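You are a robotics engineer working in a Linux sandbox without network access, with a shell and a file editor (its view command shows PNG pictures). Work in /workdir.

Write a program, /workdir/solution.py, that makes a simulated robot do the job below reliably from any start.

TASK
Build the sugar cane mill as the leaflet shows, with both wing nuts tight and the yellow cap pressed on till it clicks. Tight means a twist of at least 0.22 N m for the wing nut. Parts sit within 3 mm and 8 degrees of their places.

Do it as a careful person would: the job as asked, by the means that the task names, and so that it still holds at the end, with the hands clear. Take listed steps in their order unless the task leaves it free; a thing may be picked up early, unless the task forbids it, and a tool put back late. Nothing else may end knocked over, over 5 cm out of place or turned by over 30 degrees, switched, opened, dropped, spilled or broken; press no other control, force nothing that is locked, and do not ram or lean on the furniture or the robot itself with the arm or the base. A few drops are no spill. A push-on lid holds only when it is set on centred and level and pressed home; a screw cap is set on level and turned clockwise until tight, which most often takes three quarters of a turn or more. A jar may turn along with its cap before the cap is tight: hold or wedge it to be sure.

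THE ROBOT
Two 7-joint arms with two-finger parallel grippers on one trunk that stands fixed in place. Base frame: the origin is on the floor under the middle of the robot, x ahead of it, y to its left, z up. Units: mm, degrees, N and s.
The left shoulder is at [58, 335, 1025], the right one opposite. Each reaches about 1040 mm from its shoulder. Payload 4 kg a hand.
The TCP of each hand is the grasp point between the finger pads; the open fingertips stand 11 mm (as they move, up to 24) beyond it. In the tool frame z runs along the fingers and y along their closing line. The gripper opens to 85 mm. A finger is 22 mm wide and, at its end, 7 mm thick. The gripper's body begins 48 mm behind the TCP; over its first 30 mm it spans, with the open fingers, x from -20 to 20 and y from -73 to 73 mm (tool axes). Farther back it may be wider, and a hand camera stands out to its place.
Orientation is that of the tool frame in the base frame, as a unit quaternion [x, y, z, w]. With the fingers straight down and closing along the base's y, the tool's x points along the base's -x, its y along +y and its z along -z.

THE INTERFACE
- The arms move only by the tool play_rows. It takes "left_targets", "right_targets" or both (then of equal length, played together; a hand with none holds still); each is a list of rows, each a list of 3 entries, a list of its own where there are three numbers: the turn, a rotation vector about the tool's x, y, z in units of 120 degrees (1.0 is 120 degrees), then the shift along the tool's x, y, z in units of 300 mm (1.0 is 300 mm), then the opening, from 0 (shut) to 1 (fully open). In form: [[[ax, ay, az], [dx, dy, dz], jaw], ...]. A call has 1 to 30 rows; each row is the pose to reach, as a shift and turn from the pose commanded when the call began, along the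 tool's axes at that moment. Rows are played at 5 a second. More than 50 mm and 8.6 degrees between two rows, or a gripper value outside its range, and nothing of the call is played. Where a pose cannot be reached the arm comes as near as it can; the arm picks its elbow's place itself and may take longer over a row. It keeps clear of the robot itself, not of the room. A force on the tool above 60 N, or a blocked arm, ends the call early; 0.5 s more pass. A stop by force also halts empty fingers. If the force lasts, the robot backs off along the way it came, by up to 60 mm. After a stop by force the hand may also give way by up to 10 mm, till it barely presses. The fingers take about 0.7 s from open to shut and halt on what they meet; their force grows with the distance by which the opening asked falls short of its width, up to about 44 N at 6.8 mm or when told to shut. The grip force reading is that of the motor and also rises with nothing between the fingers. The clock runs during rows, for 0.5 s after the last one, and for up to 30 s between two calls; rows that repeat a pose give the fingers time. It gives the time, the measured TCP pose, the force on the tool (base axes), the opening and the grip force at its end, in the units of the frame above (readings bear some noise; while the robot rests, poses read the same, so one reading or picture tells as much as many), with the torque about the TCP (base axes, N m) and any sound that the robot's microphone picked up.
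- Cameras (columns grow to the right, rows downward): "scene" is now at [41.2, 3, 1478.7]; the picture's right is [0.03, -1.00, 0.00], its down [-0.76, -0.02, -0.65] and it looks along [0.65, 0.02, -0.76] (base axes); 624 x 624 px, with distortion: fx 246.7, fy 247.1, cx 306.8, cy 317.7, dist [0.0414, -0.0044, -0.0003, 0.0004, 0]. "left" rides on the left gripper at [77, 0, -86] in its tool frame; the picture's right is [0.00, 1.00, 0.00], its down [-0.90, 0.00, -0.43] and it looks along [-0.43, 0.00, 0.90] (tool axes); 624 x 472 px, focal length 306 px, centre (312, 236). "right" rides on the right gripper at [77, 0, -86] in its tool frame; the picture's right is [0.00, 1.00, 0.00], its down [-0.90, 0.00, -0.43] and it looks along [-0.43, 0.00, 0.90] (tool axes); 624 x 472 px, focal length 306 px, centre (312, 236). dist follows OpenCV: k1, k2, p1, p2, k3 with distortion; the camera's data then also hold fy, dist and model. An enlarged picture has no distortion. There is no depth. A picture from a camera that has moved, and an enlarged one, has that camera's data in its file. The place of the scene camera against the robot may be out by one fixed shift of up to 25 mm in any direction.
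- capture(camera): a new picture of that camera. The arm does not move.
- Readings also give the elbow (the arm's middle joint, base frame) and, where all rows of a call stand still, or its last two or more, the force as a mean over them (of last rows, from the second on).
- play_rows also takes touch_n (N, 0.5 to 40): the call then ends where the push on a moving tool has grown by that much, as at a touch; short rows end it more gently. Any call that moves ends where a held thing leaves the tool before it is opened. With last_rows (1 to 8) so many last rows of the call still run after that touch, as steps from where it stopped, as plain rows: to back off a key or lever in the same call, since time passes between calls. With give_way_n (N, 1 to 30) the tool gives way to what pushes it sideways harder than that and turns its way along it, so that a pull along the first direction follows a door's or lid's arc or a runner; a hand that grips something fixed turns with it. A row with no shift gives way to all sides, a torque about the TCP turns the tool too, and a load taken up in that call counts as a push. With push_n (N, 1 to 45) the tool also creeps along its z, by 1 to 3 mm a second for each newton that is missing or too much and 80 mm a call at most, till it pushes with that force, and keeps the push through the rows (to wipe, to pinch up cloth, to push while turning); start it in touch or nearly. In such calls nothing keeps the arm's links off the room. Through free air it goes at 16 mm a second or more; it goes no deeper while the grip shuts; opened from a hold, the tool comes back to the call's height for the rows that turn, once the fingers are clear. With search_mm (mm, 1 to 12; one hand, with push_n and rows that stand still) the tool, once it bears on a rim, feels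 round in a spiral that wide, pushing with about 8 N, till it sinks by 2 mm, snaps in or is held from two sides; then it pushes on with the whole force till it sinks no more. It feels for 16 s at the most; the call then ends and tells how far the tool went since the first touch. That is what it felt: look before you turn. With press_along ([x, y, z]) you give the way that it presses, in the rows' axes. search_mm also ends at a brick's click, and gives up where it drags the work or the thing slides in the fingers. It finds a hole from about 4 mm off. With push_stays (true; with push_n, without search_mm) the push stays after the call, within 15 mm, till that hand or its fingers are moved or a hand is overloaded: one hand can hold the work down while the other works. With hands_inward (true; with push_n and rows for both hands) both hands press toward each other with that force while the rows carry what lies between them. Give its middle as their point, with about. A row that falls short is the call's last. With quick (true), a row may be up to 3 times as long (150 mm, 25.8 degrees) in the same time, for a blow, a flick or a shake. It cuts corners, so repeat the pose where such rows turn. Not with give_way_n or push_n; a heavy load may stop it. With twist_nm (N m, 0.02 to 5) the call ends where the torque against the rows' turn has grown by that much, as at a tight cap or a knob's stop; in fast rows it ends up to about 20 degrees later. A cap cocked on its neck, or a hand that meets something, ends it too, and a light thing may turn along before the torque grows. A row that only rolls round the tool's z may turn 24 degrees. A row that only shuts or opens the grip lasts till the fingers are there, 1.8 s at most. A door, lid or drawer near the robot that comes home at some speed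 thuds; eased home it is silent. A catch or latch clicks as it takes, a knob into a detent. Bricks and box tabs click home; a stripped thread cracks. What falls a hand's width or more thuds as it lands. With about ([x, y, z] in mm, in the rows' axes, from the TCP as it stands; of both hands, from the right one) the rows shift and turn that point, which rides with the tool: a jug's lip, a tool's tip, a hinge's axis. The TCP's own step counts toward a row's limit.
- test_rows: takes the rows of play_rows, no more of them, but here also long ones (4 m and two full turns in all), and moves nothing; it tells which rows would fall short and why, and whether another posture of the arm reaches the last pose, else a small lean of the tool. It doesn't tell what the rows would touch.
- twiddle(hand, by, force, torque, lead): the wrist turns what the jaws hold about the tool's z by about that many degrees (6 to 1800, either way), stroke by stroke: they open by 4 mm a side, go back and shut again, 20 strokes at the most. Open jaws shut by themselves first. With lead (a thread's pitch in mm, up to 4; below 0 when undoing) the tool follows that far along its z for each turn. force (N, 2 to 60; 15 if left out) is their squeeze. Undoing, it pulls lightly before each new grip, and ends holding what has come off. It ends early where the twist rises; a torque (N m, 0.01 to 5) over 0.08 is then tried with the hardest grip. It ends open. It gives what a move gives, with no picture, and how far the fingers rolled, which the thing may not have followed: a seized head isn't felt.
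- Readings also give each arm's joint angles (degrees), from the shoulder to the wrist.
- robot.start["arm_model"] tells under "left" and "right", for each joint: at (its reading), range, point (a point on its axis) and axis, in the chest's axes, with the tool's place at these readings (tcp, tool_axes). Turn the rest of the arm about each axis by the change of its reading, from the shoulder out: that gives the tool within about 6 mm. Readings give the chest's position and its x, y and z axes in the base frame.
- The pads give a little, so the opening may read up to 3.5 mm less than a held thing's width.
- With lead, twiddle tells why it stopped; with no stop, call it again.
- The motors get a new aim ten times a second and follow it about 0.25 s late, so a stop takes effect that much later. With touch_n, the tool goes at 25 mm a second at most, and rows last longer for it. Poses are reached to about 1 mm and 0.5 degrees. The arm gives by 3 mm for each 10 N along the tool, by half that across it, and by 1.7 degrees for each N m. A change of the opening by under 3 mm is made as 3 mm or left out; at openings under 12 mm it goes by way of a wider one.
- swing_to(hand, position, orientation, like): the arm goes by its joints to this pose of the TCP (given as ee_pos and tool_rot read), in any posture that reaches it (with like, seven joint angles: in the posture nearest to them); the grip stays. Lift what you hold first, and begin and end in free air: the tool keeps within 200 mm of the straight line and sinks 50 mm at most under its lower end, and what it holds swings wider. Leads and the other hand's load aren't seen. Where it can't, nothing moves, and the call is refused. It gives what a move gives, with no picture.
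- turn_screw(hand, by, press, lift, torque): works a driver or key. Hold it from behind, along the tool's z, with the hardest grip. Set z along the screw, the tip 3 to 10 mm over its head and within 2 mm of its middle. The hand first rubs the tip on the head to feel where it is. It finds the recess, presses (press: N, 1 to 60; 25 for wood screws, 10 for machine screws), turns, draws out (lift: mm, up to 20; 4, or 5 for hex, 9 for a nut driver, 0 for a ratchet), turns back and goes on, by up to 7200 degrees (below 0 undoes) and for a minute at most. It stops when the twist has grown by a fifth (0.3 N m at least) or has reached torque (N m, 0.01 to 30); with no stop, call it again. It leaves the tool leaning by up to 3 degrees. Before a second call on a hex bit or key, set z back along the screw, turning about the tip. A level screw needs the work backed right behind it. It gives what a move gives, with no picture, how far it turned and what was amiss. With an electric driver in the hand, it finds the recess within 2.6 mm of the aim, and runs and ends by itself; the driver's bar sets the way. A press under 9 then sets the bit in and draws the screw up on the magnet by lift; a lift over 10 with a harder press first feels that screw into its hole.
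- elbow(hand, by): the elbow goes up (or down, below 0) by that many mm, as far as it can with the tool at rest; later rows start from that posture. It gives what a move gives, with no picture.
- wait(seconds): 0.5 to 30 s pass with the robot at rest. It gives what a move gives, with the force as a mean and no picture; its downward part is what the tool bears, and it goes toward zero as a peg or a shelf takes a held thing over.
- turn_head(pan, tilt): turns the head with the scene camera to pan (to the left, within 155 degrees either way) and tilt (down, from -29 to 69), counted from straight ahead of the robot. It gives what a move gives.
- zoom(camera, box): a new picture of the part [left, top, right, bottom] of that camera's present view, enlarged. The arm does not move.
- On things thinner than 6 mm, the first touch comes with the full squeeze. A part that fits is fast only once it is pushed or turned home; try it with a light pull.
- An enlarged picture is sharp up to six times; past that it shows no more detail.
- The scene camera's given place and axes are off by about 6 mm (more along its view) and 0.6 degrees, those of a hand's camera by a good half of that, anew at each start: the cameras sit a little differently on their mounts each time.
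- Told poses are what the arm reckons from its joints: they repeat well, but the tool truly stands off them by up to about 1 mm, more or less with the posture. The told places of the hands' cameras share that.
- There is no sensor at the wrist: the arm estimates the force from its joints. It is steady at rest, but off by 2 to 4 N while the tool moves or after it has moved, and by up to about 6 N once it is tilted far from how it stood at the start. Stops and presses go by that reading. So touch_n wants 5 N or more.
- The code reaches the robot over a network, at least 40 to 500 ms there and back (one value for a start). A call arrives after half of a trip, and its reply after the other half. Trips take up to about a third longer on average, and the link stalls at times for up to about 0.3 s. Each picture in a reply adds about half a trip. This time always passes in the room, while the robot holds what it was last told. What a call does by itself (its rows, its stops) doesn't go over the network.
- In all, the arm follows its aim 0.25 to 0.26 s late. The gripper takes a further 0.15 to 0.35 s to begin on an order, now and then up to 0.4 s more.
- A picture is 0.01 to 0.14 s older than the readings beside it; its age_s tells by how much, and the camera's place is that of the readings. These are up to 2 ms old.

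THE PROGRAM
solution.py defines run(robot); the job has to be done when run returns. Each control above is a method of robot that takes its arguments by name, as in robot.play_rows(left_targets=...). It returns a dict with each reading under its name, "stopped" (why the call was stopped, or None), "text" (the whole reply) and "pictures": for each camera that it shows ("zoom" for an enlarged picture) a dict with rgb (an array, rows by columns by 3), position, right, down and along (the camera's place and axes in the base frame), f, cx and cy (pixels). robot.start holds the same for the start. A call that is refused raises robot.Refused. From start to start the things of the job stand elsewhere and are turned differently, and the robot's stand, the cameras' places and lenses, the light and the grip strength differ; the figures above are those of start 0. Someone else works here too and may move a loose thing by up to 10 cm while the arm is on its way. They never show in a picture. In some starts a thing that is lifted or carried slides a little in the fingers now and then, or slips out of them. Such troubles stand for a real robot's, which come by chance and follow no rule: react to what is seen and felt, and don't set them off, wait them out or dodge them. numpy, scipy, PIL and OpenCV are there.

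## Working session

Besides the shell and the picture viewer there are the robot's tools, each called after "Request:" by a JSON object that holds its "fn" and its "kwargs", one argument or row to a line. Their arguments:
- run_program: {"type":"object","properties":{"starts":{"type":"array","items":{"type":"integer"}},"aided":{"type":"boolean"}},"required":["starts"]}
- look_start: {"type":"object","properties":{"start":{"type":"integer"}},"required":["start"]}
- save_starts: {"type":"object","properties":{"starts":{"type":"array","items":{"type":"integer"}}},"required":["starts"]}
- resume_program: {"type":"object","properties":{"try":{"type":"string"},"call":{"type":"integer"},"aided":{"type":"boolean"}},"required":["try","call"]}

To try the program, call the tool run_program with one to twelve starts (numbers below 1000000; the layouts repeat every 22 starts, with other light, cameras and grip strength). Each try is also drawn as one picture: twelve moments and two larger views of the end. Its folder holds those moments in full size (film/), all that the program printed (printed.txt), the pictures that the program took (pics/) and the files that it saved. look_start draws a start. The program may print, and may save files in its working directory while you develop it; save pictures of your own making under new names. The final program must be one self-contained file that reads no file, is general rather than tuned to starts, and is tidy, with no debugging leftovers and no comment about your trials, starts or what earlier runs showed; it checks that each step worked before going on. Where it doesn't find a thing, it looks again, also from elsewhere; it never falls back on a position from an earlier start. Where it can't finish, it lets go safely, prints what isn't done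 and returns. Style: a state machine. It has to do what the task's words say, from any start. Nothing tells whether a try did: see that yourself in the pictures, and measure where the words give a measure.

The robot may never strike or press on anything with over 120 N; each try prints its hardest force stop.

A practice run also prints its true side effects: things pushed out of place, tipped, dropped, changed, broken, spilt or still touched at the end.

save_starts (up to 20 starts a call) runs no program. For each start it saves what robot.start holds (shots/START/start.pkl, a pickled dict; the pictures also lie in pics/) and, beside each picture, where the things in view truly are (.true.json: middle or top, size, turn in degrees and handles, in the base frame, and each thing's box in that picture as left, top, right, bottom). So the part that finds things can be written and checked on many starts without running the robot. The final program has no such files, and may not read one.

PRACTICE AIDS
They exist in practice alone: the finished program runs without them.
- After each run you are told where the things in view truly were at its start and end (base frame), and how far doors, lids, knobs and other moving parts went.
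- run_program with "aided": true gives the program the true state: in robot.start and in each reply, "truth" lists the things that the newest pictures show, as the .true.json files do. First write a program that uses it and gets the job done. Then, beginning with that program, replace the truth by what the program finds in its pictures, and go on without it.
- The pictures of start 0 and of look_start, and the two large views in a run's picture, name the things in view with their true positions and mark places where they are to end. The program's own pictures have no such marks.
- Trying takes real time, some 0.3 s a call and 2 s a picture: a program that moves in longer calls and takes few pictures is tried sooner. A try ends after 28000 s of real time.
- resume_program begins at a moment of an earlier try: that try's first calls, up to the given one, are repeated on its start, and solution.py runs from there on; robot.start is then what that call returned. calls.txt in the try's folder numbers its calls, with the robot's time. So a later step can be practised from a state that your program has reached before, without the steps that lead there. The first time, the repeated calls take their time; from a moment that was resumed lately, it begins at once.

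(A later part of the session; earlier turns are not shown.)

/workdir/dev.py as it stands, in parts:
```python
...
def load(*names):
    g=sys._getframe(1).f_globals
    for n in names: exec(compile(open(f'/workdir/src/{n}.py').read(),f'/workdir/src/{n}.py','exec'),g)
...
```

```bash
cd /workdir && cat src/g_plan.py src/z_dev.py lg.py dev.py; ls; ls runs | tail -30
```

```text
# ------------------------------------------------------------------ grips, seats and plans

ALL_ROUND, BOTH_WAYS, END_ON = range(0, 360, 15), (0, 180), (90, 270)
SKEWED = (0, 15, 30, 150, 165, 180, 195, 210, 330, 345)
TILTS = (0, 10, 20, 30, 45, 60, 75, 90, 120, 135, -10, -20, -30, -45, -60, -120, -135)
HOVER = 55.0


class Grip:
    """Fingers across the point (x, 0, z) of a part, their tips `depth` past it and within the heights `room`."""

    def __init__(self, z, width, depth, room, headings=ALL_ROUND, tilts=TILTS, rolls=(0,), x=0.0, cost=0.0, mounts=True):
        self.point, self.width, self.depth, self.room = np.array([x, 0.0, z]), width, depth, room
        self.ways, self.cost, self.mounts = list(itertools.product(tilts, headings, rolls)), cost, mounts

    @functools.lru_cache(maxsize=None)
    def tool(self, tilt, heading, roll=0):
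        """The tool's pose in the part's frame; on a shallow part a leaning pad takes it near its lower corner."""
        tip, half = fingertip(self.width), self.width / 2 + 6.7
        aside = np.clip(tilt / 9, -5, 5) * np.sign(91 - abs(tilt)) if self.depth < 7 else 0.0
        tool = hand_pose(self.point, heading, tilt, roll) @ shift(aside, 0, self.depth - tip)
        pads = apply(tool, corners(-6.5, 6.5, -half, half, tip - 30, tip - 4.5))[:, 2]
        if abs(tilt) > 90:
            return shift(z=min(0.0, self.room[1] - 4.5 - pads.max())) @ tool
        return shift(z=max(0.0, self.room[0] + 4.5 - pads.min())) @ tool


ROLLER_GRIPS = [Grip(95, 14, 6, (88.5, 120), tilts=(0, 10, 20, 30, -10, -20)),
                Grip(55, 50, 12, (25, 80), tilts=(30, 45, 60, 75, 90, 135, -45, -60, -75, -90, -135), cost=2.0)]
BEAM_TILTS = (0, 10, 20, 30, 40, -10, -20, -30)
GRIPS = {BUSH: [Grip(14.5, 30, 3.2, (11.3, 17.3))],
         LONG_ROLLER: ROLLER_GRIPS,
         SHORT_ROLLER: ROLLER_GRIPS,
         GUIDE: [Grip(60, 8, 12, (30, 68), BOTH_WAYS), Grip(44, 64, 1.5, (20, 68), END_ON, cost=6.0)],
         BEAM: [Grip(8, 42, 6, (1.5, 14), BOTH_WAYS, BEAM_TILTS, (0, 6, -6, 12, -12), x, abs(x) / 20)
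                for x in (0, 30, -30)],
         NUT: [Grip(6, 18, 4.3, (1.7, 18.3), SKEWED), Grip(14, 40, 7, (3, 18.3), END_ON, cost=3.0, mounts=False)]
         + [Grip(16, 4, 3.3, (12.7, 18.3), BOTH_WAYS, x=x, cost=6.0, mounts=False) for x in (15, -15)],
         GEAR: [Grip(16, 26, 4.5, (11.5, 20.3)), Grip(5, 59, 3.5, (1.5, 20), range(15, 360, 30), cost=5.0, mounts=False)],
         CRANK: [Grip(8, 26, 6.3, (1.7, 14), SKEWED), Grip(56, 22, 9, (30, 68), x=88, cost=3.0, mounts=False)],
         CAP: [Grip(8, 24, 5, (3, 15.3))]}


class Seat:
    """A place in the mill.  A part is clear of it `entry` mm higher up, and fits it every `period` degrees."""

    def __init__(self, step, kind, place, entry, period, steepest=90):
        self.step, self.kind, self.pose, self.entry, self.period, self.steepest = step, kind, place, entry, period, steepest


def leaflet_seats():
    across = turn("z", 90)
    return ([Seat(2, BUSH, shift(0, y, -10), 10, 15) for y in SHAFTS]
            + [Seat(3, SHORT_ROLLER if y else LONG_ROLLER, shift(0, y, -6.6) @ turn("z", 15 * bool(y)), 15.6, 90) for y in SHAFTS]
            + [Seat(4, GUIDE, shift(*SLOT) @ across, 10, 180),
               Seat(5, BEAM, shift(z=BEAM_SEAT) @ across, 64.6, 180)]
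            + [Seat(6, NUT, shift(0, y, BEAM_TOP), STUD_TOP - BEAM_TOP, 15, steepest=0) for y in POSTS]
            + [Seat(7.5 if y else 7, GEAR, shift(0, y, BEAM_TOP) @ turn("z", 15 * bool(y)), 20.5 if y else 48.6, 90)
               for y in SHAFTS]
            + [Seat(8, CRANK, shift(z=119), 26.6, 360),
               Seat(9, CAP, shift(z=135.5), 10.1, 15)])


class Hold:
    """A way for an arm to have its fingers round a part at some place."""

    def __init__(self, arm, grip, way, tool, opening, cost):
        self.arm, self.grip, self.tool, self.opening, self.cost = arm, grip, tool, opening, cost
        self.tilt, self.heading, self.roll = way


def holds(arms, relief, kind, place, lift, picking):
    """All holds that are in reach, also `lift` mm higher up, and leave the open fingers room."""
    found = []
    gaps = ((16, 5, 0), (16, 3, 0.6), (11, 2, 2), (8, 1, 5)) if picking else ((10, 4, 0), (10, 2, 1.5), (7, 1, 4))
    for grip in GRIPS[kind]:
        for way in grip.ways:
            tool = place @ grip.tool(*way)
            if tool[2, 2] > 0.05 or abs(tool[2, 1]) > 0.25 or way[2] and not picking:
                continue
            strains = [(arm, 0.5 * (arm.strain(tool) + arm.strain(shift(z=lift) @ tool))) for arm in arms]
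            strains = [(arm, strain) for arm, strain in strains if np.isfinite(strain)]
            for gap, margin, tightness in gaps if strains else ():
                opening = min(round(grip.width + gap), FULL_OPENING)
                if relief.rise(tool, hand_skin(opening), margin) < -0.3:
                    cost = grip.cost / 2 + tightness + (lean_of(-tool) / 40) ** 2 + (way[2] / 6) ** 2
                    found += [Hold(arm, grip, way, tool, opening, cost + strain) for arm, strain in strains]
                    break
    return found


class Plan:
    """One arm takes a thing and puts it down: in its seat, or else somewhere better."""

    def __init__(self, thing, pick, put, seat):
        self.thing, self.pick, self.put, self.seat, self.arm = thing, pick, put, seat, pick.arm
        self.held = inv(pick.grip.tool(pick.tilt, pick.heading))
        self.goal = put.tool @ self.held
        swing = self.arm.heading(pick.tool) - self.arm.heading(put.tool)
        self.hover = shift(z=HOVER) @ pick.tool
        distance, angle = apart(self.arm.pose, self.hover)
        self.at_hand = distance < 30 and angle < 25
        self.cost = pick.cost + put.cost + 0.5 * self.arm.parked + (swing / 140) ** 2 - 2.0 * self.at_hand

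    @property
    def skin(self):
        return np.r_[hand_skin(round(self.pick.grip.width)), apply(self.held, self.thing.kind.skin)]


def pairings(thing, picks, puts, period, seat=None):
    """Each pick with the cheapest put that holds the part in the same way."""
    def key(hold):
        return hold.arm, hold.grip, hold.tilt, hold.heading % period

    best = {key(put): put for put in sorted(puts, key=lambda put: -put.cost)}
    return [Plan(thing, pick, best[key(pick)], seat) for pick in picks if key(pick) in best]


class Planner:
    """Chooses which part goes next, with which arm and grip, and by way of which stop if it needs one."""

    def __init__(self, arms, bench):
        self.arms, self.bench = arms, bench

    def way_out(self, thing):
        """The shift that draws a thing out from under the deck, so that it can be lifted."""
        bench = self.bench
        if apply(thing.pose, thing.kind.hull.points)[:, 2].min() > bench.level + 3:
            return np.eye(4)
        deck = Relief(bench.mill, [apply(bench.mill, solid.points) for solid in BASE.shape.solids])
        outward = bench.mill[:3, 0] * np.sign(apply(inv(bench.mill), thing.middle)[0])
        shifts = (pose(distance * outward) for distance in range(0, 130, 6))
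        return next((out for out in shifts if deck.rise(out @ thing.pose, thing.kind.skin, 3) < 15), np.eye(4))

    def picks(self, thing):
        return holds(self.arms, self.bench.relief(), thing.kind, thing.pose, HOVER, True)

    def mountings(self, thing, seat):
        found = holds(self.arms, self.bench.relief(thing), seat.kind, self.bench.mill @ seat.pose, seat.entry + 15, False)
        return [hold for hold in found if hold.grip.mounts and abs(hold.tilt) <= seat.steepest]

    def cheapest(self, plans):
        """The cheapest of these plans, all for one thing, that has a way from the pick to the put."""
        if plans:
            relief, out = self.bench.relief(plans[0].thing), self.way_out(plans[0].thing)
            for plan in sorted(plans, key=lambda plan: plan.cost)[:30]:
                if route(plan.arm, relief, plan.skin, out @ plan.pick.tool, plan.put.tool):
                    return plan
        return None

    def direct(self, thing, mountings):
        """The best way straight into a seat; `mountings` are the holds at each of the seats."""
        picks, spinning = self.picks(thing), thing.pose[2, 2] < 0.9 and not thing.kind.outline
        return self.cheapest([plan for seat, puts in mountings.items()
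                              for plan in pairings(thing, picks, puts, 15 if spinning else seat.period, seat)])

    def stops(self, thing, rests, goal):
        """Free places for a thing, those near the way from it to the goal first."""
        bench, kind, relief = self.bench, thing.kind, self.bench.relief(thing)
        spots = apply(bench.mill, list(itertools.product(range(-160, 161, 40), range(-450, 451, 50), [-DECK])))
        spots = [spot for spot in spots if min(arm.strain(hand_pose(spot + 60 * UP, bearing(spot))) for arm in self.arms) < 1.5]
        spots.sort(key=lambda spot: np.linalg.norm(spot - thing.middle) + 1.5 * np.linalg.norm(spot - goal))
        for rest in rests:
            upright = rest[2, 2] > 0.99
            if upright and kind in (LONG_ROLLER, SHORT_ROLLER):
                places = [holder.pose @ shift(x, 0, 6.4) for holder in bench.loose(HOLDER) for x in HOLDER_HOLES]
                yield from (place for place in places if relief.rise(place @ shift(z=16), kind.skin, 3) < 17)
                continue
            centred = pose(-apply(rest, kind.middle) * [1, 1, 0]) @ rest
            spins = [0] if upright and kind.outline < 90 else range(0, kind.outline if upright else 360, 45)
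            places = (pose(spot) @ turn("z", yaw_of(bench.mill) + spin) @ centred for spot in spots for spin in spins)
            yield from itertools.islice((place for place in places if relief.rise(place, kind.skin, 32) < 1
                                         and bench.holds(apply(place, kind.hull.points), 25).all()), 40)

    def detour(self, thing, mountings):
        """A way to a stop from which the thing goes into a seat, or else to one where it lies better than now."""
        kind, here, picks, relief = thing.kind, thing.pose, self.picks(thing), self.bench.relief(thing)
        goal = apply(self.bench.mill, next(iter(mountings)).pose[:3, 3])
        rests = sorted((rest for rest in kind.rests if lean_of(rest) < min(lean_of(here) + 5, 100)), key=lean_of)
        found = []
        for stop in self.stops(thing, rests, goal) if picks else ():
            puts = holds({pick.arm for pick in picks}, relief, kind, stop, HOVER, False)
            plan = self.cheapest(pairings(thing, picks, puts, kind.outline or 15))
            if plan:
                thing.pose = plan.goal
                onward = self.direct(thing, mountings)
                thing.pose = here
                if onward or lean_of(stop) < lean_of(here) - 30:
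                    found.append((plan.cost + (onward.cost if onward else 100), plan))
                if len(found) > 8 or found and found[-1][0] < 8:
                    break
        return min(found, key=lambda entry: entry[0])[1] if found else None

    def plan(self, things, seats):
        """The best plan for any of these things; those that have fallen over go first, while there is most room."""
        for group in ([thing for thing in things if thing.pose[2, 2] < 0.9], things):
            mountings = {thing: {seat: self.mountings(thing, seat) for seat in seats if seat.kind is thing.kind} for thing in group}
            plans = [plan for thing in group if (plan := self.direct(thing, mountings[thing]))]
            if plans:
                return min(plans, key=lambda plan: plan.cost)
        return next(filter(None, (self.detour(thing, mountings[thing]) for thing in things)), None)

    def refuge(self, arm, thing, held):
        """A free place where the arm can put down what it holds, however that sits in the fingers."""
        kind, relief = thing.kind, self.bench.relief(thing)
        skin = hand_skin(round(arm.opening) + 10)
        lowest = apply(thing.pose, kind.hull.points)[:, 2].min()
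        as_held = pose(-thing.middle * [1, 1, 0] - lowest * UP) @ thing.pose
        for stop in self.stops(thing, sorted(kind.rests, key=lean_of) + [as_held], thing.middle):
            for angle in range(0, 360, kind.outline or 15):
                tool = stop @ turn("z", angle) @ inv(held)
                if (arm.strain(tool) < 4 and abs(tool[2, 1]) < 0.25 and relief.rise(tool, skin, 4) < 0
                        and route(arm, relief, np.r_[skin, apply(held, kind.skin)], arm.pose, tool)):
                    return tool @ held
        return None


# ---- dev hooks
import pickle, time as _time, base64, zlib, traceback
np.set_printoptions(precision=1, suppress=True, linewidth=200)
_LOG=open('log.txt','w');_J=[None];_N=[0]
def log(*a):
    j=_J[0];print('%4d %6.1f'%(_N[0],j.scout.readings['time'] if j else 0),*a,file=_LOG,flush=True)
_call=Arm.call
def _c(s,name,**k):
    _N[0]+=1
    try: r=_call(s,name,**k)
    except Trouble as e: log('   REFUSED',e);raise
    if name not in('capture','zoom'):
        o={a:(np.round(b,2) if not isinstance(b,str) else b) for a,b in k.items() if 'targets' not in a and a not in('hand','like','orientation','press_along')}
        n=len(k.get(s.side+'_targets',[]))
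        log('     ',s.side[0],name[:5],n,o or '',s.read('ee_pos'),'w%.1f'%s.opening,'F',s.read('wrist_force'),'Tz%.2f'%s.read('ft_torque')[2],r.get('stopped') or '',r.get('heard') or '', r['text'][-300:].replace('\n',' ') if 'search_mm' in k or name=='twiddle' else '')
    return r
Arm.call=_c
_loc=locate
_NAMES={id(k.shape):k.name for k in PARTS+(BASE,HOLDER,LEAFLET)};_V=[0]
def locate(views,shape,place,spread,frame=None,others=()):
    f=_loc(views,shape,place,spread,frame,others)
    if _V[0]:
        fr=pose(place[:3,3]) if frame is None else frame
        log('    fit',_NAMES.get(id(shape),'?'),'%.2f'%f.score,f.count,to_twist(inv(fr)@f.pose@inv(place)@fr))
        _FITS.append((_N[0],_NAMES.get(id(shape)),views[0].pose,views[0].tool,f.pose,f.score));pickle.dump(_FITS,open('fits.pkl','wb'))
    return f
_FITS=[]
def _state(j):
    seats=j.scout.__dict__.setdefault('_all',list(j.open_seats))
    return dict(mill=j.bench.mill,fix=[p for s,p in j.bench.fixtures],things=[(t.kind.name,t.pose,t.seat and seats.index(t.seat)) for t in j.bench.things],
      mounts=[a.mount for a in j.scout.arms],head=(j.scout.head.mount,j.scout.head.frame.told),homes=[j.scout.homes[a] for a in j.scout.arms],parked=[a.parked for a in j.scout.arms],asked=[a.asked for a in j.scout.arms],last=j.last_seen,seats=[s.pose for s in seats])
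_STATES={}
def _wrap(cls,name,verbose=0):
    f=getattr(cls,name)
    def g(s,*a,**k):
        j=_J[0];t=_time.process_time();old=_V[0];_V[0]=verbose
        if name=='choose' and j.bench:
            _STATES[_N[0]]=_state(j);pickle.dump(_STATES,open('states.pkl','wb'))
        log(name.upper() if cls is Job and not a else '  '+name,*[x for x in a if isinstance(x,(Exception,int,float))],j.thing.kind.name if j.thing and name in('grasp','insert') else '')
        if name=='setback': print('setback',_N[0],a[1].__name__,a[0])
        try: r=f(s,*a,**k)
        finally: _V[0]=old
        if name=='choose' and j.plan:
            p=j.plan;log('  plan',p.thing.kind.name,p.thing.middle,'lean%.0f'%lean_of(p.thing.pose),p.arm.side,'w',p.pick.grip.width,'tilt',p.pick.tilt,'roll',p.pick.roll,'open',p.pick.opening,'cost%.1f'%p.cost,'seat' if p.seat else 'STOP',apply(inv(j.bench.mill),p.goal[:3,3]),'cpu%.1f'%(_time.process_time()-t))
        if name in('lower',): log('   ->',round(r,2))
        if name=='scan': log('   missing',[k.name for k in s.missing()],'cpu%.1f'%(_time.process_time()-t))
        return r
    g.__name__=name;setattr(cls,name,g)
for _n in 'survey choose approach grasp carry put_aside lose release finish setback lower press'.split(): _wrap(Job,_n)
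for _n in 'insert set_down screw check take_aim'.split(): _wrap(Job,_n,1)
_wrap(Bench,'scan');_wrap(Bench,'inspect',1)
RESUME=None
def run(robot):
    if RESUME:
        d=pickle.loads(zlib.decompress(base64.b64decode(RESUME)));_N[0]=d['n']
        for p in d['pics'].values(): p['rgb']=np.zeros(p['rgb'],np.uint8)
        class R:
            start=dict(robot.start,pictures=d['pics'],**{'chest position':[0.1,0,1024.9]});Refused=robot.Refused
            def __getattr__(s,n): return getattr(robot,n)
        j=_J[0]=Job(R());sc=j.scout;seats=sc._all=list(j.open_seats);b=j.bench=sc.bench=Bench(d['mill']);b.fixtures=[(LEAFLET.shape,p) for p in d['fix']]
        for n,p,k in d['things']:
            t=Thing([q for q in PARTS+(HOLDER,) if q.name==n][0],p);b.things.append(t)
            if k is not None: t.seat=seats[k];j.open_seats.remove(t.seat)
        for a,m,h,pk,ak in zip(sc.arms,d['mounts'],d['homes'],d['parked'],d['asked']): a.mount=m;sc.homes[a]=h;a.parked=pk;a.asked=ak
        sc.head.mount,sc.head.frame.told=d['head'];j.planner=Planner(sc.arms,b);j.last_seen=d['last'];j.survey=j.choose
    else: j=_J[0]=Job(robot)
    t=_time.time()
    try: j.run()
    except Exception: traceback.print_exc(limit=-4);log(traceback.format_exc())
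    print('end: calls',_N[0],'time',j.scout.readings['time'],'real',round(_time.time()-t),'cpu',round(_time.process_time()))
import sys,glob,re
# lg.py run from to [all]
f=glob.glob(f'runs/{sys.argv[1]}*')[0]+'/log.txt';a,b=int(sys.argv[2]),int(sys.argv[3]);full=len(sys.argv)>4;ins=False
for l in open(f):
    try: n=int(l[:4])
    except: print(l.rstrip());continue
    if 'inspect' in l: ins=1;continue
    if ins and 'fit' in l:
        ins+=1
        if ins>(4 if full else 2): continue
    else: ins=False
    if not a<=n<=b or re.search(r'scan $|CHOOSE|TAKE_AIM|missing \[\]|RELEASE|CHECK|  lower|APPROACH|CARRY',l): continue
    if not full and re.search(r' [lr] (play_|elbow)',l) and not re.search('stopped|click|thud|crack|push_n',l): continue
    l=re.sub(r'np.float64\(([-\d.]+)\)',r'\1',l);l=re.sub(r'stopped in row (\d+) \(\w+ hand\): the (\w+) on.*?(?=\[|$)',r'STOP\1 \2 ',l);l=re.sub(r' +',' ',l).replace('[ ','[').replace("'",'')
    print(l.rstrip()[:230])
import json,pickle,glob,os,sys
import numpy as np, cv2
np.set_printoptions(precision=2,suppress=True,linewidth=170)
def load(*names):
    g=sys._getframe(1).f_globals
    for n in names: exec(compile(open(f'/workdir/src/{n}.py').read(),f'/workdir/src/{n}.py','exec'),g)
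def pic(path):
    path=path.replace('.png','')
    d=json.load(open(path+'.json')); d['rgb']=cv2.imread(path+'.png')[...,::-1].copy(); return d
def overlay(view,items,k=2,others=(),crop=None):
    im=cv2.resize(view.rgb,None,fx=k,fy=k,interpolation=cv2.INTER_CUBIC)
    im=(255*(im/255.)**0.7).astype(np.uint8)
    allp=[]
    for n,(shape,place) in enumerate(items):
        p,t=view.edges(shape,place,others,most=99999)
        uv=(view.project(p@place[:3,:3].T+place[:3,3])+0.5)*k-0.5
        allp.append(uv)
        for u,v in uv: cv2.circle(im,(int(round(u*16)),int(round(v*16))),16,[(0,255,255),(255,0,255),(255,255,0),(255,128,0)][n%4],-1,cv2.LINE_AA,4)
    if crop is not None and len(np.vstack(allp)):
        a=np.vstack(allp);lo=np.maximum(a.min(0)-crop,0).astype(int);hi=(a.max(0)+crop).astype(int);im=im[lo[1]:hi[1],lo[0]:hi[0]]
    return im
def tile(ims,out,cols,size=None):
    if size: ims=[cv2.resize(i,None,fx=min(size[0]/i.shape[1],size[1]/i.shape[0]),fy=min(size[0]/i.shape[1],size[1]/i.shape[0]),interpolation=cv2.INTER_AREA) for i in ims]
    w=max(i.shape[1] for i in ims);h=max(i.shape[0] for i in ims);rows=(len(ims)+cols-1)//cols
    S=np.zeros((h*rows,w*cols,3),np.uint8)
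    for k,i in enumerate(ims): S[(k//cols)*h:(k//cols)*h+i.shape[0],(k%cols)*w:(k%cols)*w+i.shape[1]]=i
    cv2.imwrite(out,S[...,::-1])
build.py
cal.pkl
dev.py
leaf.pkl
lg.py
m1.py
m2.py
m3.py
m4.py
m5.py
m6.py
m7.py
m8.py
o1.txt
o2.txt
ortho.py
p1.py
p2.py
pfit.py
pics
pmodels.py
r5.py
runs
s1.py
s2.py
s3.py
s4.py
s5.py
s6.py
s7.py
sheet.py
shots
solution.py
src
start0
sv.py
t1.py
t2.py
v
002_start0
003_start0
004_start0
005_start0
006_start1
006_start2
006_start3
006_start4
007_start16
007_start6
008_start0
008_start10
008_start15
008_start2
008_start3
008_start5
009_start3
```

```bash
cd /workdir && python lg.py 009 0 400 | cut -c1-200 | head -150; ls runs/009_start3 runs/009_start3/pics | head -30
```

```text
 0 0.0 SURVEY
 1 7.9 l swing 0 {position: array([290.9, 565. , 1004.8])} [290.9 565.2 1004.8] w85.1 F [-0.4 -0.3 1.3] Tz0.23
 4 17.9 r swing 0 {position: array([379.5, -411.5, 1004.8])} [379.2 -411.7 1004.6] w85.1 F [2.4 -0.1 1.4] Tz0.01
 7 20.9 l turn_ 0 {pan: 1.56, tilt: 50.0} [290.9 565.2 1004.9] w40.0 F [-0.5 -0.2 1.3] Tz0.17
 15 28.1 missing [bush, long roller, short roller, cane guide, top beam, wing nut, holder] cpu17.9
 15 28.1 plan bush [511.7 -136.3 728.8] lean0 left w 30 tilt 0 roll 0 open 46 cost0.0 seat [0. 54. -10.] cpu1.1
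 19 63.4 fit bush 0.81 489 [-0.1 0.1 -0.3 0. -0. -0. ]
 19 63.4 plan bush [509.7 -135.2 727.7] lean0 left w 30 tilt 0 roll 0 open 46 cost-2.0 seat [0. 54. -10.] cpu1.1
 19 63.4 GRASP bush
 23 77.7 INSERT bush
 24 77.7 fit bush 0.94 481 [1.1 0. -3. -0.5 0.1 0. ]
 25 77.7 fit base 0.68 829 [-0.5 0.4 -0.3 -0.1 -0.4 -0.1]
 25 77.7 setback the bush has shifted too far in the fingers
 25 77.7 PUT_ASIDE
 27 82.9 SET_DOWN
 28 82.9 fit bush 0.93 484 [0. -0. -0. -0. 0. -0.]
 35 90.9 l play_ 9 {touch_n: 7.0} [479.9 -112.1 752.9] w30.0 F [0.2 -0.8 1.6] Tz0.10 STOP8 force
 35 90.9 -> 1.07
 37 93.6 plan bush [480.5 -112.2 729.3] lean0 left w 30 tilt 0 roll 0 open 46 cost-2.0 seat [0. 54. -10.] cpu1.2
 40 96.9 fit bush 0.83 488 [-0.2 0.1 -0.4 0. -0. 0. ]
 40 96.9 plan bush [479.8 -112.4 727.7] lean0 left w 30 tilt 0 roll 0 open 46 cost-2.0 seat [0. 54. -10.] cpu1.1
 40 96.9 GRASP bush
 45 113.2 INSERT bush
 46 113.2 fit bush 0.94 482 [1.1 0. -2.1 -0.4 0.3 0. ]
 47 113.2 fit base 0.67 832 [-0.4 0.5 -0.2 -0.1 -0.4 -0.1]
 54 120.5 fit bush 0.93 485 [0. -0. -0. 0. 0.1 -0. ]
 55 120.5 fit base 0.69 615 [-0.6 0.7 -0.1 -0.1 -0.3 -0.2]
 59 126.2 l play_ 5 {touch_n: 9.0} [640. 42.9 785.1] w30.0 F [-0.5 0.5 1.7] Tz0.08 STOP5 force
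 59 126.2 -> 0.87
 62 129.0 fit base 0.66 683 [-0.4 0.3 -0.3 0. -0.2 -0.2]
 62 129.0 fit bush 0.78 487 [-0.5 0.6 -0.1 0.9 1.1 0. ]
 62 129.0 plan bush [482.3 -249.7 729.4] lean0 left w 30 tilt 10 roll 0 open 46 cost0.1 seat [0. 0. -10.] cpu0.5
 65 135.7 missing [crank] cpu4.2
 65 135.7 fit bush 0.79 486 [-0.2 0.1 -0.6 0. -0. -0. ]
 65 135.7 plan bush [481.8 -248.9 727. ] lean0 left w 30 tilt 10 roll 0 open 46 cost-1.9 seat [0. 0. -10.] cpu0.6
 65 135.7 GRASP bush
 70 153.3 INSERT bush
 71 153.3 fit bush 0.93 469 [1.7 0. -2.5 -0.5 -0.3 -0.5]
 72 153.3 fit base 0.70 565 [-0.4 0.5 0.5 -0. -0.2 -0.1]
 79 160.0 fit bush 0.95 468 [0.1 -0. -0.1 0.1 0.2 0.1]
 80 160.0 fit base 0.67 515 [-0.7 0.6 0.2 -0. -0.2 -0.1]
 84 165.2 -> 0.93
 87 168.2 fit base 0.69 649 [-0.3 0.3 -0.3 -0.2 -0.2 -0.2]
 87 168.2 fit bush 0.80 426 [-0.7 0.8 -1.5 1.1 1.4 0. ]
 87 168.2 plan bush [765.5 324.7 729.6] lean0 left w 30 tilt 10 roll 0 open 46 cost0.2 seat [0. -54. -10.] cpu0.2
 90 174.5 missing [crank] cpu1.9
 90 174.5 fit bush 0.79 485 [-0.2 -0.1 -0.6 0.1 0.1 -0. ]
 90 174.5 plan bush [764.9 325.6 727.8] lean0 left w 30 tilt 10 roll 0 open 46 cost-1.8 seat [0. -54. -10.] cpu0.2
 90 174.5 GRASP bush
 94 190.7 INSERT bush
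 95 190.7 fit bush 0.95 468 [1.4 0. -2.2 -0.5 -0.2 -0.5]
 96 190.7 fit base 0.76 576 [-0.3 0.6 0.5 -0.3 -0.3 0. ]
 100 195.1 fit bush 0.95 468 [0.1 0. -0.1 -0.1 0.2 -0.1]
 101 195.1 fit base 0.71 329 [-0.6 0.9 0.1 -0.2 -0.2 -0.1]
 104 199.5 -> 1.0
 107 202.6 fit base 0.72 488 [-0.3 0.8 0.4 -0.3 -0.2 -0.1]
 107 202.6 fit bush 0.80 424 [-0.7 0.3 -1.9 1.1 1.5 0. ]
 107 202.6 plan short roller [690.5 356.5 781. ] lean0 left w 14 tilt 0 roll 0 open 30 cost0.0 seat [0. 54. -6.6] cpu0.9
 110 209.5 missing [crank] cpu3.7
 110 209.5 fit short roller 0.80 643 [-0.1 -0. -0.2 -0. 0. -0. ]
 110 209.5 plan short roller [688.5 356.8 780.3] lean0 left w 14 tilt 0 roll 0 open 30 cost-2.0 seat [0. 54. -6.6] cpu0.7
 110 209.5 GRASP short roller
 114 225.4 INSERT short roller
 115 225.4 fit short roller 0.78 524 [1.5 0. -2.9 0.4 0.4 -2.1]
 116 225.4 fit base 0.73 611 [0. 0.5 0.1 -0.2 -0.3 -0.1]
 123 232.3 fit short roller 0.79 527 [-0. 0. 0. -0. 0. 0.]
 124 232.3 fit base 0.71 609 [-0. 0.3 0.2 -0.2 -0.3 -0.1]
 128 238.0 -> 0.64
 131 241.2 fit base 0.71 656 [0.2 0.3 -0. -0.2 -0.3 -0.1]
 131 241.2 fit short roller 0.80 638 [0. -0.3 0.3 0.1 0.4 -1.7]
 131 241.2 plan long roller [658.8 450.3 794.8] lean0 left w 14 tilt 10 roll 0 open 30 cost0.2 seat [0. 0. -6.6] cpu0.4
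 134 247.6 missing [crank] cpu2.6
 134 247.6 fit long roller 0.80 768 [0. -0. -0.2 -0. -0.1 0. ]
 134 247.6 plan long roller [658.6 450.1 794.5] lean1 left w 14 tilt 10 roll 0 open 30 cost-1.8 seat [0. 0. -6.6] cpu0.4
 134 247.6 GRASP long roller
 138 263.3 INSERT long roller
 139 263.3 fit long roller 0.73 675 [0.4 0. 4.9 -0.8 -0.6 4.3]
 140 263.3 fit base 0.79 646 [0.4 0.4 -0.3 -0.1 -0.4 -0.1]
 146 270.9 fit long roller 0.75 675 [0.2 0. -0.3 0.1 -0.2 -0.3]
 147 270.9 fit base 0.80 618 [-0.1 0.3 0.1 -0.1 -0.4 -0.2]
 151 276.7 -> -0.09
 154 279.7 fit base 0.79 650 [-0.1 0.4 -0.3 -0. -0.4 -0.1]
 154 279.7 fit long roller 0.79 769 [-0.3 -0.2 0.3 0. 0.1 -1. ]
 154 279.7 plan short roller [689.9 263.8 779.8] lean1 left w 14 tilt 10 roll 0 open 30 cost0.2 seat [0. -54. -6.6] cpu0.2
 157 284.8 missing [crank] cpu2.3
 157 284.8 fit short roller 0.84 651 [0. -0. 0.2 -0. 0.1 0. ]
 157 284.8 plan short roller [690. 265.9 780.6] lean0 left w 14 tilt 10 roll 0 open 30 cost-1.7 seat [0. -54. -6.6] cpu0.2
 157 284.8 GRASP short roller
 162 300.2 INSERT short roller
 163 300.2 fit short roller 0.81 512 [1.5 -0. -2.1 0.9 -0.3 -2.8]
 164 300.2 fit base 0.83 404 [0.1 -0.1 1.1 -0.5 -0. -0.2]
 171 307.8 fit short roller 0.80 512 [0.2 -0. -0.5 0. -0.5 -0.1]
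 172 307.8 fit base 0.84 389 [-0.1 0.2 0.8 -0.5 -0.1 -0.2]
 175 312.5 -> -0.46
 178 315.7 fit base 0.78 492 [0.2 -0.2 0.6 -0.5 -0.2 -0.2]
 178 315.7 fit short roller 0.81 621 [0.3 -0.2 -0.4 0.2 0. -1.2]
 178 315.7 plan cane guide [547.2 200.6 759.6] lean0 left w 8 tilt 0 roll 0 open 24 cost4.5 seat [-41. 27. 0.] cpu0.2
 181 320.8 missing [crank] cpu4.1
 181 320.8 fit cane guide 0.79 334 [0.4 0. 0.9 0. -0. -0. ]
 181 320.8 plan cane guide [548.7 202.1 761.9] lean0 left w 8 tilt 0 roll 0 open 24 cost2.5 seat [-41. 27. 0.] cpu0.1
 181 320.8 GRASP cane guide
 186 336.8 INSERT cane guide
 187 336.8 fit cane guide 0.68 306 [2.3 -0. -6.5 0.2 -3.1 0.6]
 188 336.8 fit base 0.83 289 [0.8 1.5 1.8 -0.2 0. 0. ]
 188 336.8 setback the cane guide has shifted too far in the fingers
 188 336.8 PUT_ASIDE
 190 345.6 SET_DOWN
 191 345.6 fit cane guide 0.79 303 [-4.1 0. 6.5 -0.2 2.8 -0.5]
 198 353.6 l play_ 9 {touch_n: 7.0} [483.1 -111.4 795.8] w8.1 F [-1.2 0.5 0.9] Tz0.12 STOP7 force
 198 353.6 -> 3.64
 200 356.3 plan cane guide [480.5 -112.2 754.8] lean0 left w 8 tilt 0 roll 0 open 24 cost3.3 seat [-41. 27. 0.] cpu0.1
 203 358.3 fit cane guide 0.78 372 [0.2 0.1 0.4 -0.1 -0.1 0. ]
 203 358.3 plan cane guide [479.6 -112.9 756.4] lean0 left w 8 tilt 0 roll 0 open 24 cost3.3 seat [-41. 27. 0.] cpu0.1
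 203 358.3 GRASP cane guide
 207 373.5 INSERT cane guide
 208 373.5 fit cane guide 0.68 304 [1.1 0.1 -0.5 0.3 -0.1 -0.2]
 209 373.5 fit base 0.81 292 [0.7 1.5 2. -0.2 -0. 0.1]
 216 381.0 fit cane guide 0.71 303 [0.3 -0. -0.6 -0. 0.1 -0. ]
 217 381.0 fit base 0.78 163 [1. 1.7 0.7 -0.3 0.3 0.2]
 221 386.6 l play_ 5 {touch_n: 9.0} [598.4 17.1 834.1] w8.1 F [-0.8 0.5 0.9] Tz0.28 STOP5 force
 221 386.6 -> 1.12
 224 389.6 fit base 0.78 242 [0.7 1.9 0.7 -0.4 0.4 0.2]
 224 389.6 fit cane guide 0.77 357 [0.2 -3.5 2.8 -1.2 0.6 -0. ]
 224 389.6 setback the cane guide does not sit in its place
 224 389.6 plan cane guide [600. 12. 798.1] lean1 left w 64 tilt 0 roll 0 open 80 cost6.0 seat [-41. 27. 0.] cpu0.1
 227 396.4 fit cane guide 0.65 271 [-0.2 2.5 0.8 -0.1 -0.1 0.3]
 227 396.4 plan cane guide [599.9 14.5 798.9] lean1 left w 64 tilt 0 roll 0 open 80 cost4.0 seat [-41. 27. 0.] cpu0.1
 227 396.4 GRASP cane guide
 232 407.4 INSERT cane guide
 233 407.4 fit cane guide 0.80 508 [-0.5 -0.2 3.5 1.3 0.7 0.6]
 234 407.4 fit base 0.75 697 [0.7 -0.1 -0.4 -0.5 0.1 -0.1]
 237 410.8 fit cane guide 0.60 494 [0. 0. 2.1 -1. -0.1 -0.3]
 237 410.8 fit cane guide 0.44 451 [-3.1 -0.2 1.1 0.9 -11.7 0.8]
 237 410.8 setback the cane guide is not clearly seen in the fingers
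 237 410.8 PUT_ASIDE
 239 416.4 SET_DOWN
 240 416.4 fit cane guide 0.80 498 [-0.1 0.1 2.2 -1. -0.1 -0.4]
 247 424.5 l play_ 8 {touch_n: 7.0} [481.1 -112.5 787.6] w64.0 F [-1. 0.1 -0.1] Tz0.20 STOP8 force
 247 424.5 -> 1.46
 249 427.2 plan cane guide [480.5 -112.2 754.8] lean0 left w 64 tilt 0 roll 0 open 80 cost4.1 seat [-41. 27. 0.] cpu0.1
 252 429.0 fit cane guide 0.78 469 [0. -0. 0.1 -0.1 0.1 0. ]
 252 429.0 plan cane guide [479.7 -112.9 756.3] lean0 left w 64 tilt 0 roll 0 open 80 cost4.1 seat [-41. 27. 0.] cpu0.1
 252 429.0 GRASP cane guide
 256 440.1 INSERT cane guide
 257 440.1 fit cane guide 0.82 506 [-0.7 -0. -0. 0.3 0.1 -0.2]
 258 440.1 fit base 0.77 698 [0.8 -0.1 -0.4 -0.5 0.1 -0.1]
 265 447.5 fit cane guide 0.64 500 [0.1 -0. -0.1 -0.1 0. -0. ]
 266 447.5 fit base 0.72 219 [0.9 0.4 -0.8 -0.2 -0.2 -0. ]
 269 452.1 l play_ 5 {touch_n: 9.0} [600. 15.2 821.7] w64.0 F [-1.1 0.1 0.5] Tz-0.01 STOP5 force
 269 452.1 -> 0.73
runs/009_start3:
calls.txt
film
film.png
fits.pkl
log.txt
pics
printed.txt
solution.py
states.pkl

runs/009_start3/pics:
000_left.json
000_left.png
000_right.json
000_right.png
000_scene.json
000_scene.png
004_zoom.json
004_zoom.png
008_zoom.json
008_zoom.png
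010_scene.json
010_scene.png
011_zoom.json
011_zoom.png
012_zoom.json
012_zoom.png
013_zoom.json
013_zoom.png
```

View /workdir/start0/pics/000_scene.png

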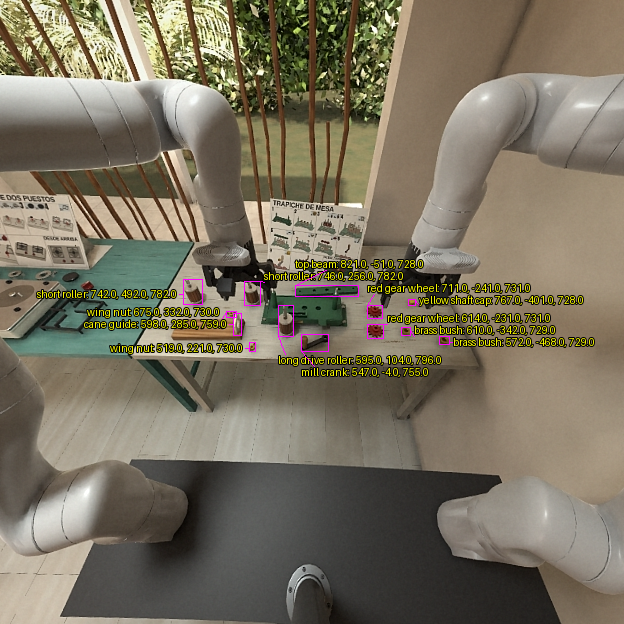

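```bash
cd /workdir && ls -t v | head -60 | tr '\n' ' '; echo; python lg.py 009 269 400 | cut -c1-200; cat runs/009_start3/printed.txt | head -30
```

```text
s.png base0.pkl m.png u.png s2.png k.png o1.txt o2.txt r.png c.png l.png g.png n.png b.png s4.png s3.png ba.pkl a.png base.pkl leaf.png scenes.png 
 269 452.1 l play_ 5 {touch_n: 9.0} [600. 15.2 821.7] w64.0 F [-1.1 0.1 0.5] Tz-0.01 STOP5 force
 269 452.1 -> 0.73
 272 454.8 fit base 0.77 433 [0.4 -0.1 0.2 -0.4 -0. -0.1]
 272 454.8 fit cane guide 0.71 275 [-0.6 -0.4 -0.7 -0.2 -0.6 -0.3]
 272 454.8 plan top beam [777.9 8.5 727.5] lean0 right w 42 tilt 30 roll 0 open 58 cost3.0 seat [0. 0. 81.] cpu0.1
 278 469.1 fit top beam 0.84 460 [-0.1 -1.3 2. 0. 0.1 0. ]
 278 469.1 plan top beam [777.2 10. 729.9] lean0 right w 42 tilt 30 roll 0 open 58 cost0.5 seat [0. 0. 81.] cpu0.1
 278 469.1 GRASP top beam
 282 480.1 r play_ 14 [750.5 0.8 839.4] w0.0 F [0.8 -1. 0.5] Tz0.01 stopped in row 7 (right hand): the held thing left the tool; the commanded pose is now the measured one
 282 480.1 setback stopped in row 7 (right hand): the held thing left the tool; the commanded pose is now the measured one
 282 480.1 LOSE
 286 486.2 plan top beam [771.8 10.1 730.3] lean0 right w 42 tilt 30 roll 0 open 58 cost2.9 seat [0. 0. 81.] cpu3.0
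 289 493.8 fit top beam 0.82 460 [-0. 0. 0. -0. 0.1 -0. ]
 289 493.8 plan top beam [771.2 9.8 730.4] lean0 right w 42 tilt 30 roll 0 open 58 cost0.9 seat [0. 0. 81.] cpu0.1
 289 493.8 GRASP top beam
 294 507.2 INSERT top beam
 295 507.2 fit top beam 0.90 329 [-0.3 0. 1.9 -0.2 0.3 -0. ]
 296 507.2 fit base 0.77 108 [-0.4 2.7 -1. 0.1 -0.2 -0.3]
 301 511.8 fit top beam 0.89 329 [-0. -0. 0.1 0.5 0. 0.3]
 302 511.8 fit base 0.79 110 [0.3 2.8 -0.8 0.1 -0.1 -0.4]
 306 520.1 r play_ 19 {touch_n: 9.0} [640.4 -17.4 868.1] w42.2 F [1.1 2.5 -1.3] Tz0.18 STOP19 force
 306 520.1 -> 1.05
 309 522.8 fit base 0.77 291 [1.4 0. 1.3 -0.1 -0.2 0.3]
 309 522.8 fit top beam 0.81 395 [-0.6 -0.5 -0.7 -0.2 -0.1 0. ]
 309 522.8 plan wing nut [517.6 481.8 728.9] lean0 left w 18 tilt 0 roll 0 open 34 cost0.5 seat [0. 116. 97.] cpu0.4
 314 534.2 fit wing nut 0.79 611 [-0.1 0. -0.3 0. -0.1 -0. ]
 314 534.2 plan wing nut [516.8 482. 728.1] lean0 left w 18 tilt 0 roll 0 open 34 cost-2.0 seat [0. 116. 97.] cpu0.4
 314 534.2 GRASP wing nut
 319 547.4 INSERT wing nut
 320 547.4 fit wing nut 0.80 517 [0.7 0. -2. 0.3 -0.2 -0.1]
 321 547.4 fit base 0.73 179 [-0.8 0.7 0.4 -0.2 -0.1 0.5]
 324 550.2 fit wing nut 0.80 518 [0. -0. -0. 0.1 0.1 -0.1]
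 325 550.2 fit base 0.79 128 [-3.3 1.4 -3.5 -0.1 0.2 0. ]
 328 554.2 l play_ 5 {touch_n: 9.0} [640.3 105.2 888.2] w18.1 F [-0.5 1.7 -1.8] Tz0.14 STOP4 force
 328 554.2 -> 6.52
 328 554.2 SCREW
 328 554.2 FINISH
setback 25 insert the bush has shifted too far in the fingers
setback 188 insert the cane guide has shifted too far in the fingers
setback 224 check the cane guide does not sit in its place
setback 237 insert the cane guide is not clearly seen in the fingers
setback 282 carry stopped in row 7 (right hand): the held thing left the tool; the commanded pose is now the measured one
Not done: step 6, the wing nut is not mounted.
Not done: step 6, the wing nut is not mounted.
Not done: step 7, the gear is not mounted.
Not done: step 7, the gear is not mounted.
Not done: step 7, the gear is not mounted.
Not done: step 8, the crank is not mounted.
Not done: step 9, the cap is not mounted.
end: calls 331 time 561.4 real 671 cpu 142
```

View /workdir/v/leaf.png

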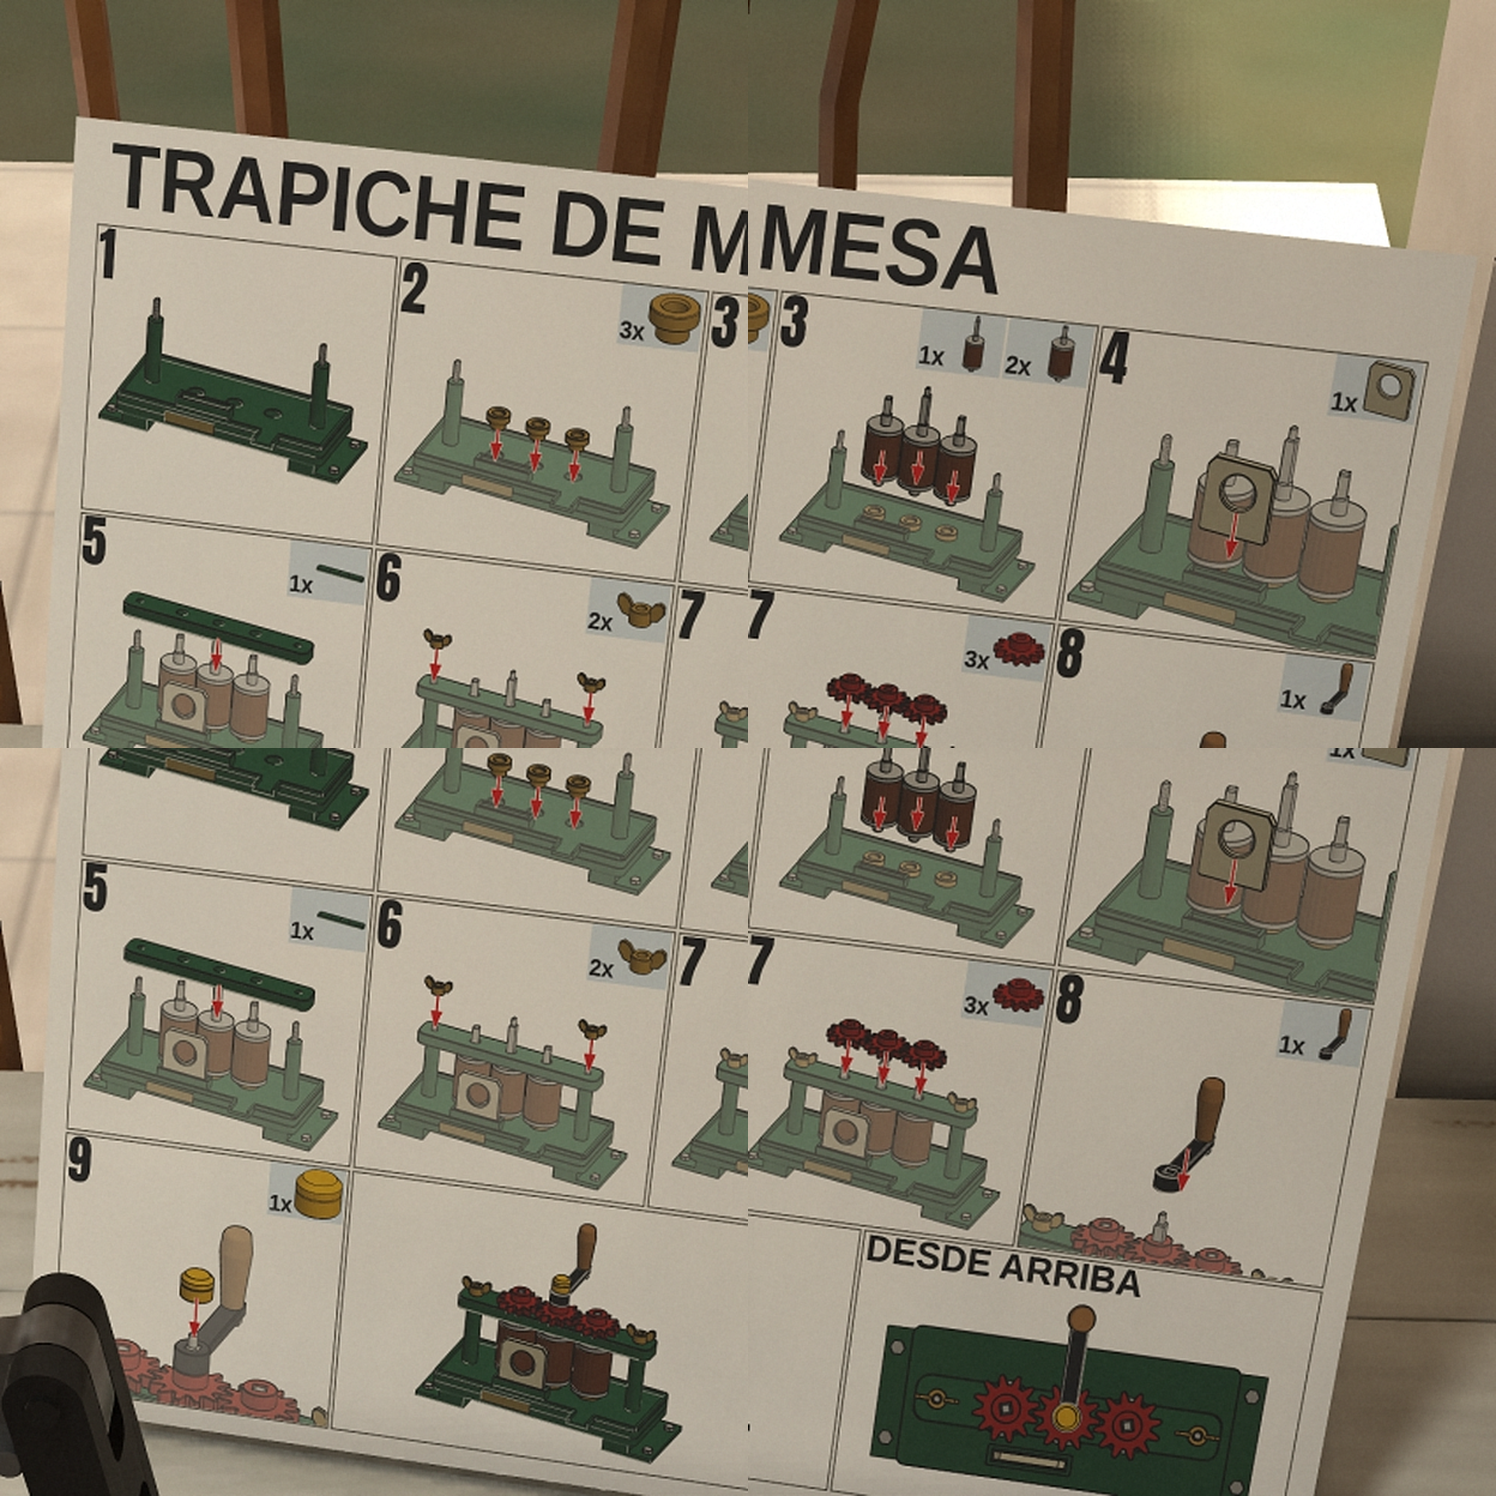

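```bash
cd /workdir && sed -n '1,4p;305,335p' runs/009_start3/calls.txt | cut -c1-160; python - <<'E'
import pickle,numpy as np
np.set_printoptions(precision=2,suppress=True)
st=pickle.load(open('runs/009_start3/states.pkl','rb'));print(sorted(st));s=st[309];print(s['mill']);print([(n,p[:3,3],k) for n,p,k in s['things']])
E
```

```text
1 7.9 s swing_to
2 9.3 s play_rows
3 9.3 s zoom
4 17.9 s swing_to
305 515.4 s play_rows
306 520.1 s play_rows
307 521.2 s play_rows
308 522.8 s play_rows
309 522.9 s capture
310 525.1 s play_rows
311 529.9 s play_rows
312 530.6 s play_rows
313 534.2 s play_rows
314 534.2 s capture
315 537.8 s play_rows
316 540.8 s play_rows
317 541.5 s play_rows
318 542.9 s play_rows
319 547.4 s play_rows
320 547.4 s zoom
321 547.9 s capture
322 549.2 s play_rows
323 550.2 s play_rows
324 550.2 s zoom
325 550.7 s capture
326 551.9 s play_rows
327 552.9 s play_rows
328 554.2 s play_rows
329 555.3 s play_rows
330 556.9 s play_rows
331 561.4 s play_rows
[15, 19, 37, 40, 62, 65, 87, 90, 107, 110, 131, 134, 154, 157, 178, 181, 200, 203, 224, 227, 249, 252, 272, 278, 283, 289, 309, 314]
[[  1.     0.     0.   640.48]
 [ -0.     1.     0.   -12.23]
 [  0.     0.     1.   760.28]
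 [  0.     0.     0.     1.  ]]
[('gear', array([ 584.29, -393.84,  719.66]), None), ('gear', array([ 711.3 , -352.87,  719.67]), None), ('gear', array([509.05,   0.42, 717.02]), None), ('bush', array([640.48, -12.23, 750.28]), 0), ('bush', array([640.48,  41.77, 750.28]), 1), ('cap', array([ 845.83, -317.11,  719.28]), None), ('holder', array([541.17, 311.18, 720.19]), None), ('long roller', array([640.48, -12.23, 753.68]), 3), ('short roller', array([640.48,  41.77, 753.68]), 4), ('short roller', array([640.48, -66.23, 753.68]), 5), ('wing nut', array([517.65, 481.73, 718.87]), None), ('wing nut', array([497.35,  86.81, 715.86]), None), ('bush', array([640.48, -66.23, 750.28]), 2), ('cane guide', array([599.48,  14.78, 760.28]), 6), ('crank', array([ 626.11, -274.82,  718.98]), None), ('top beam', array([640.48, -12.23, 841.28]), 7)]
```

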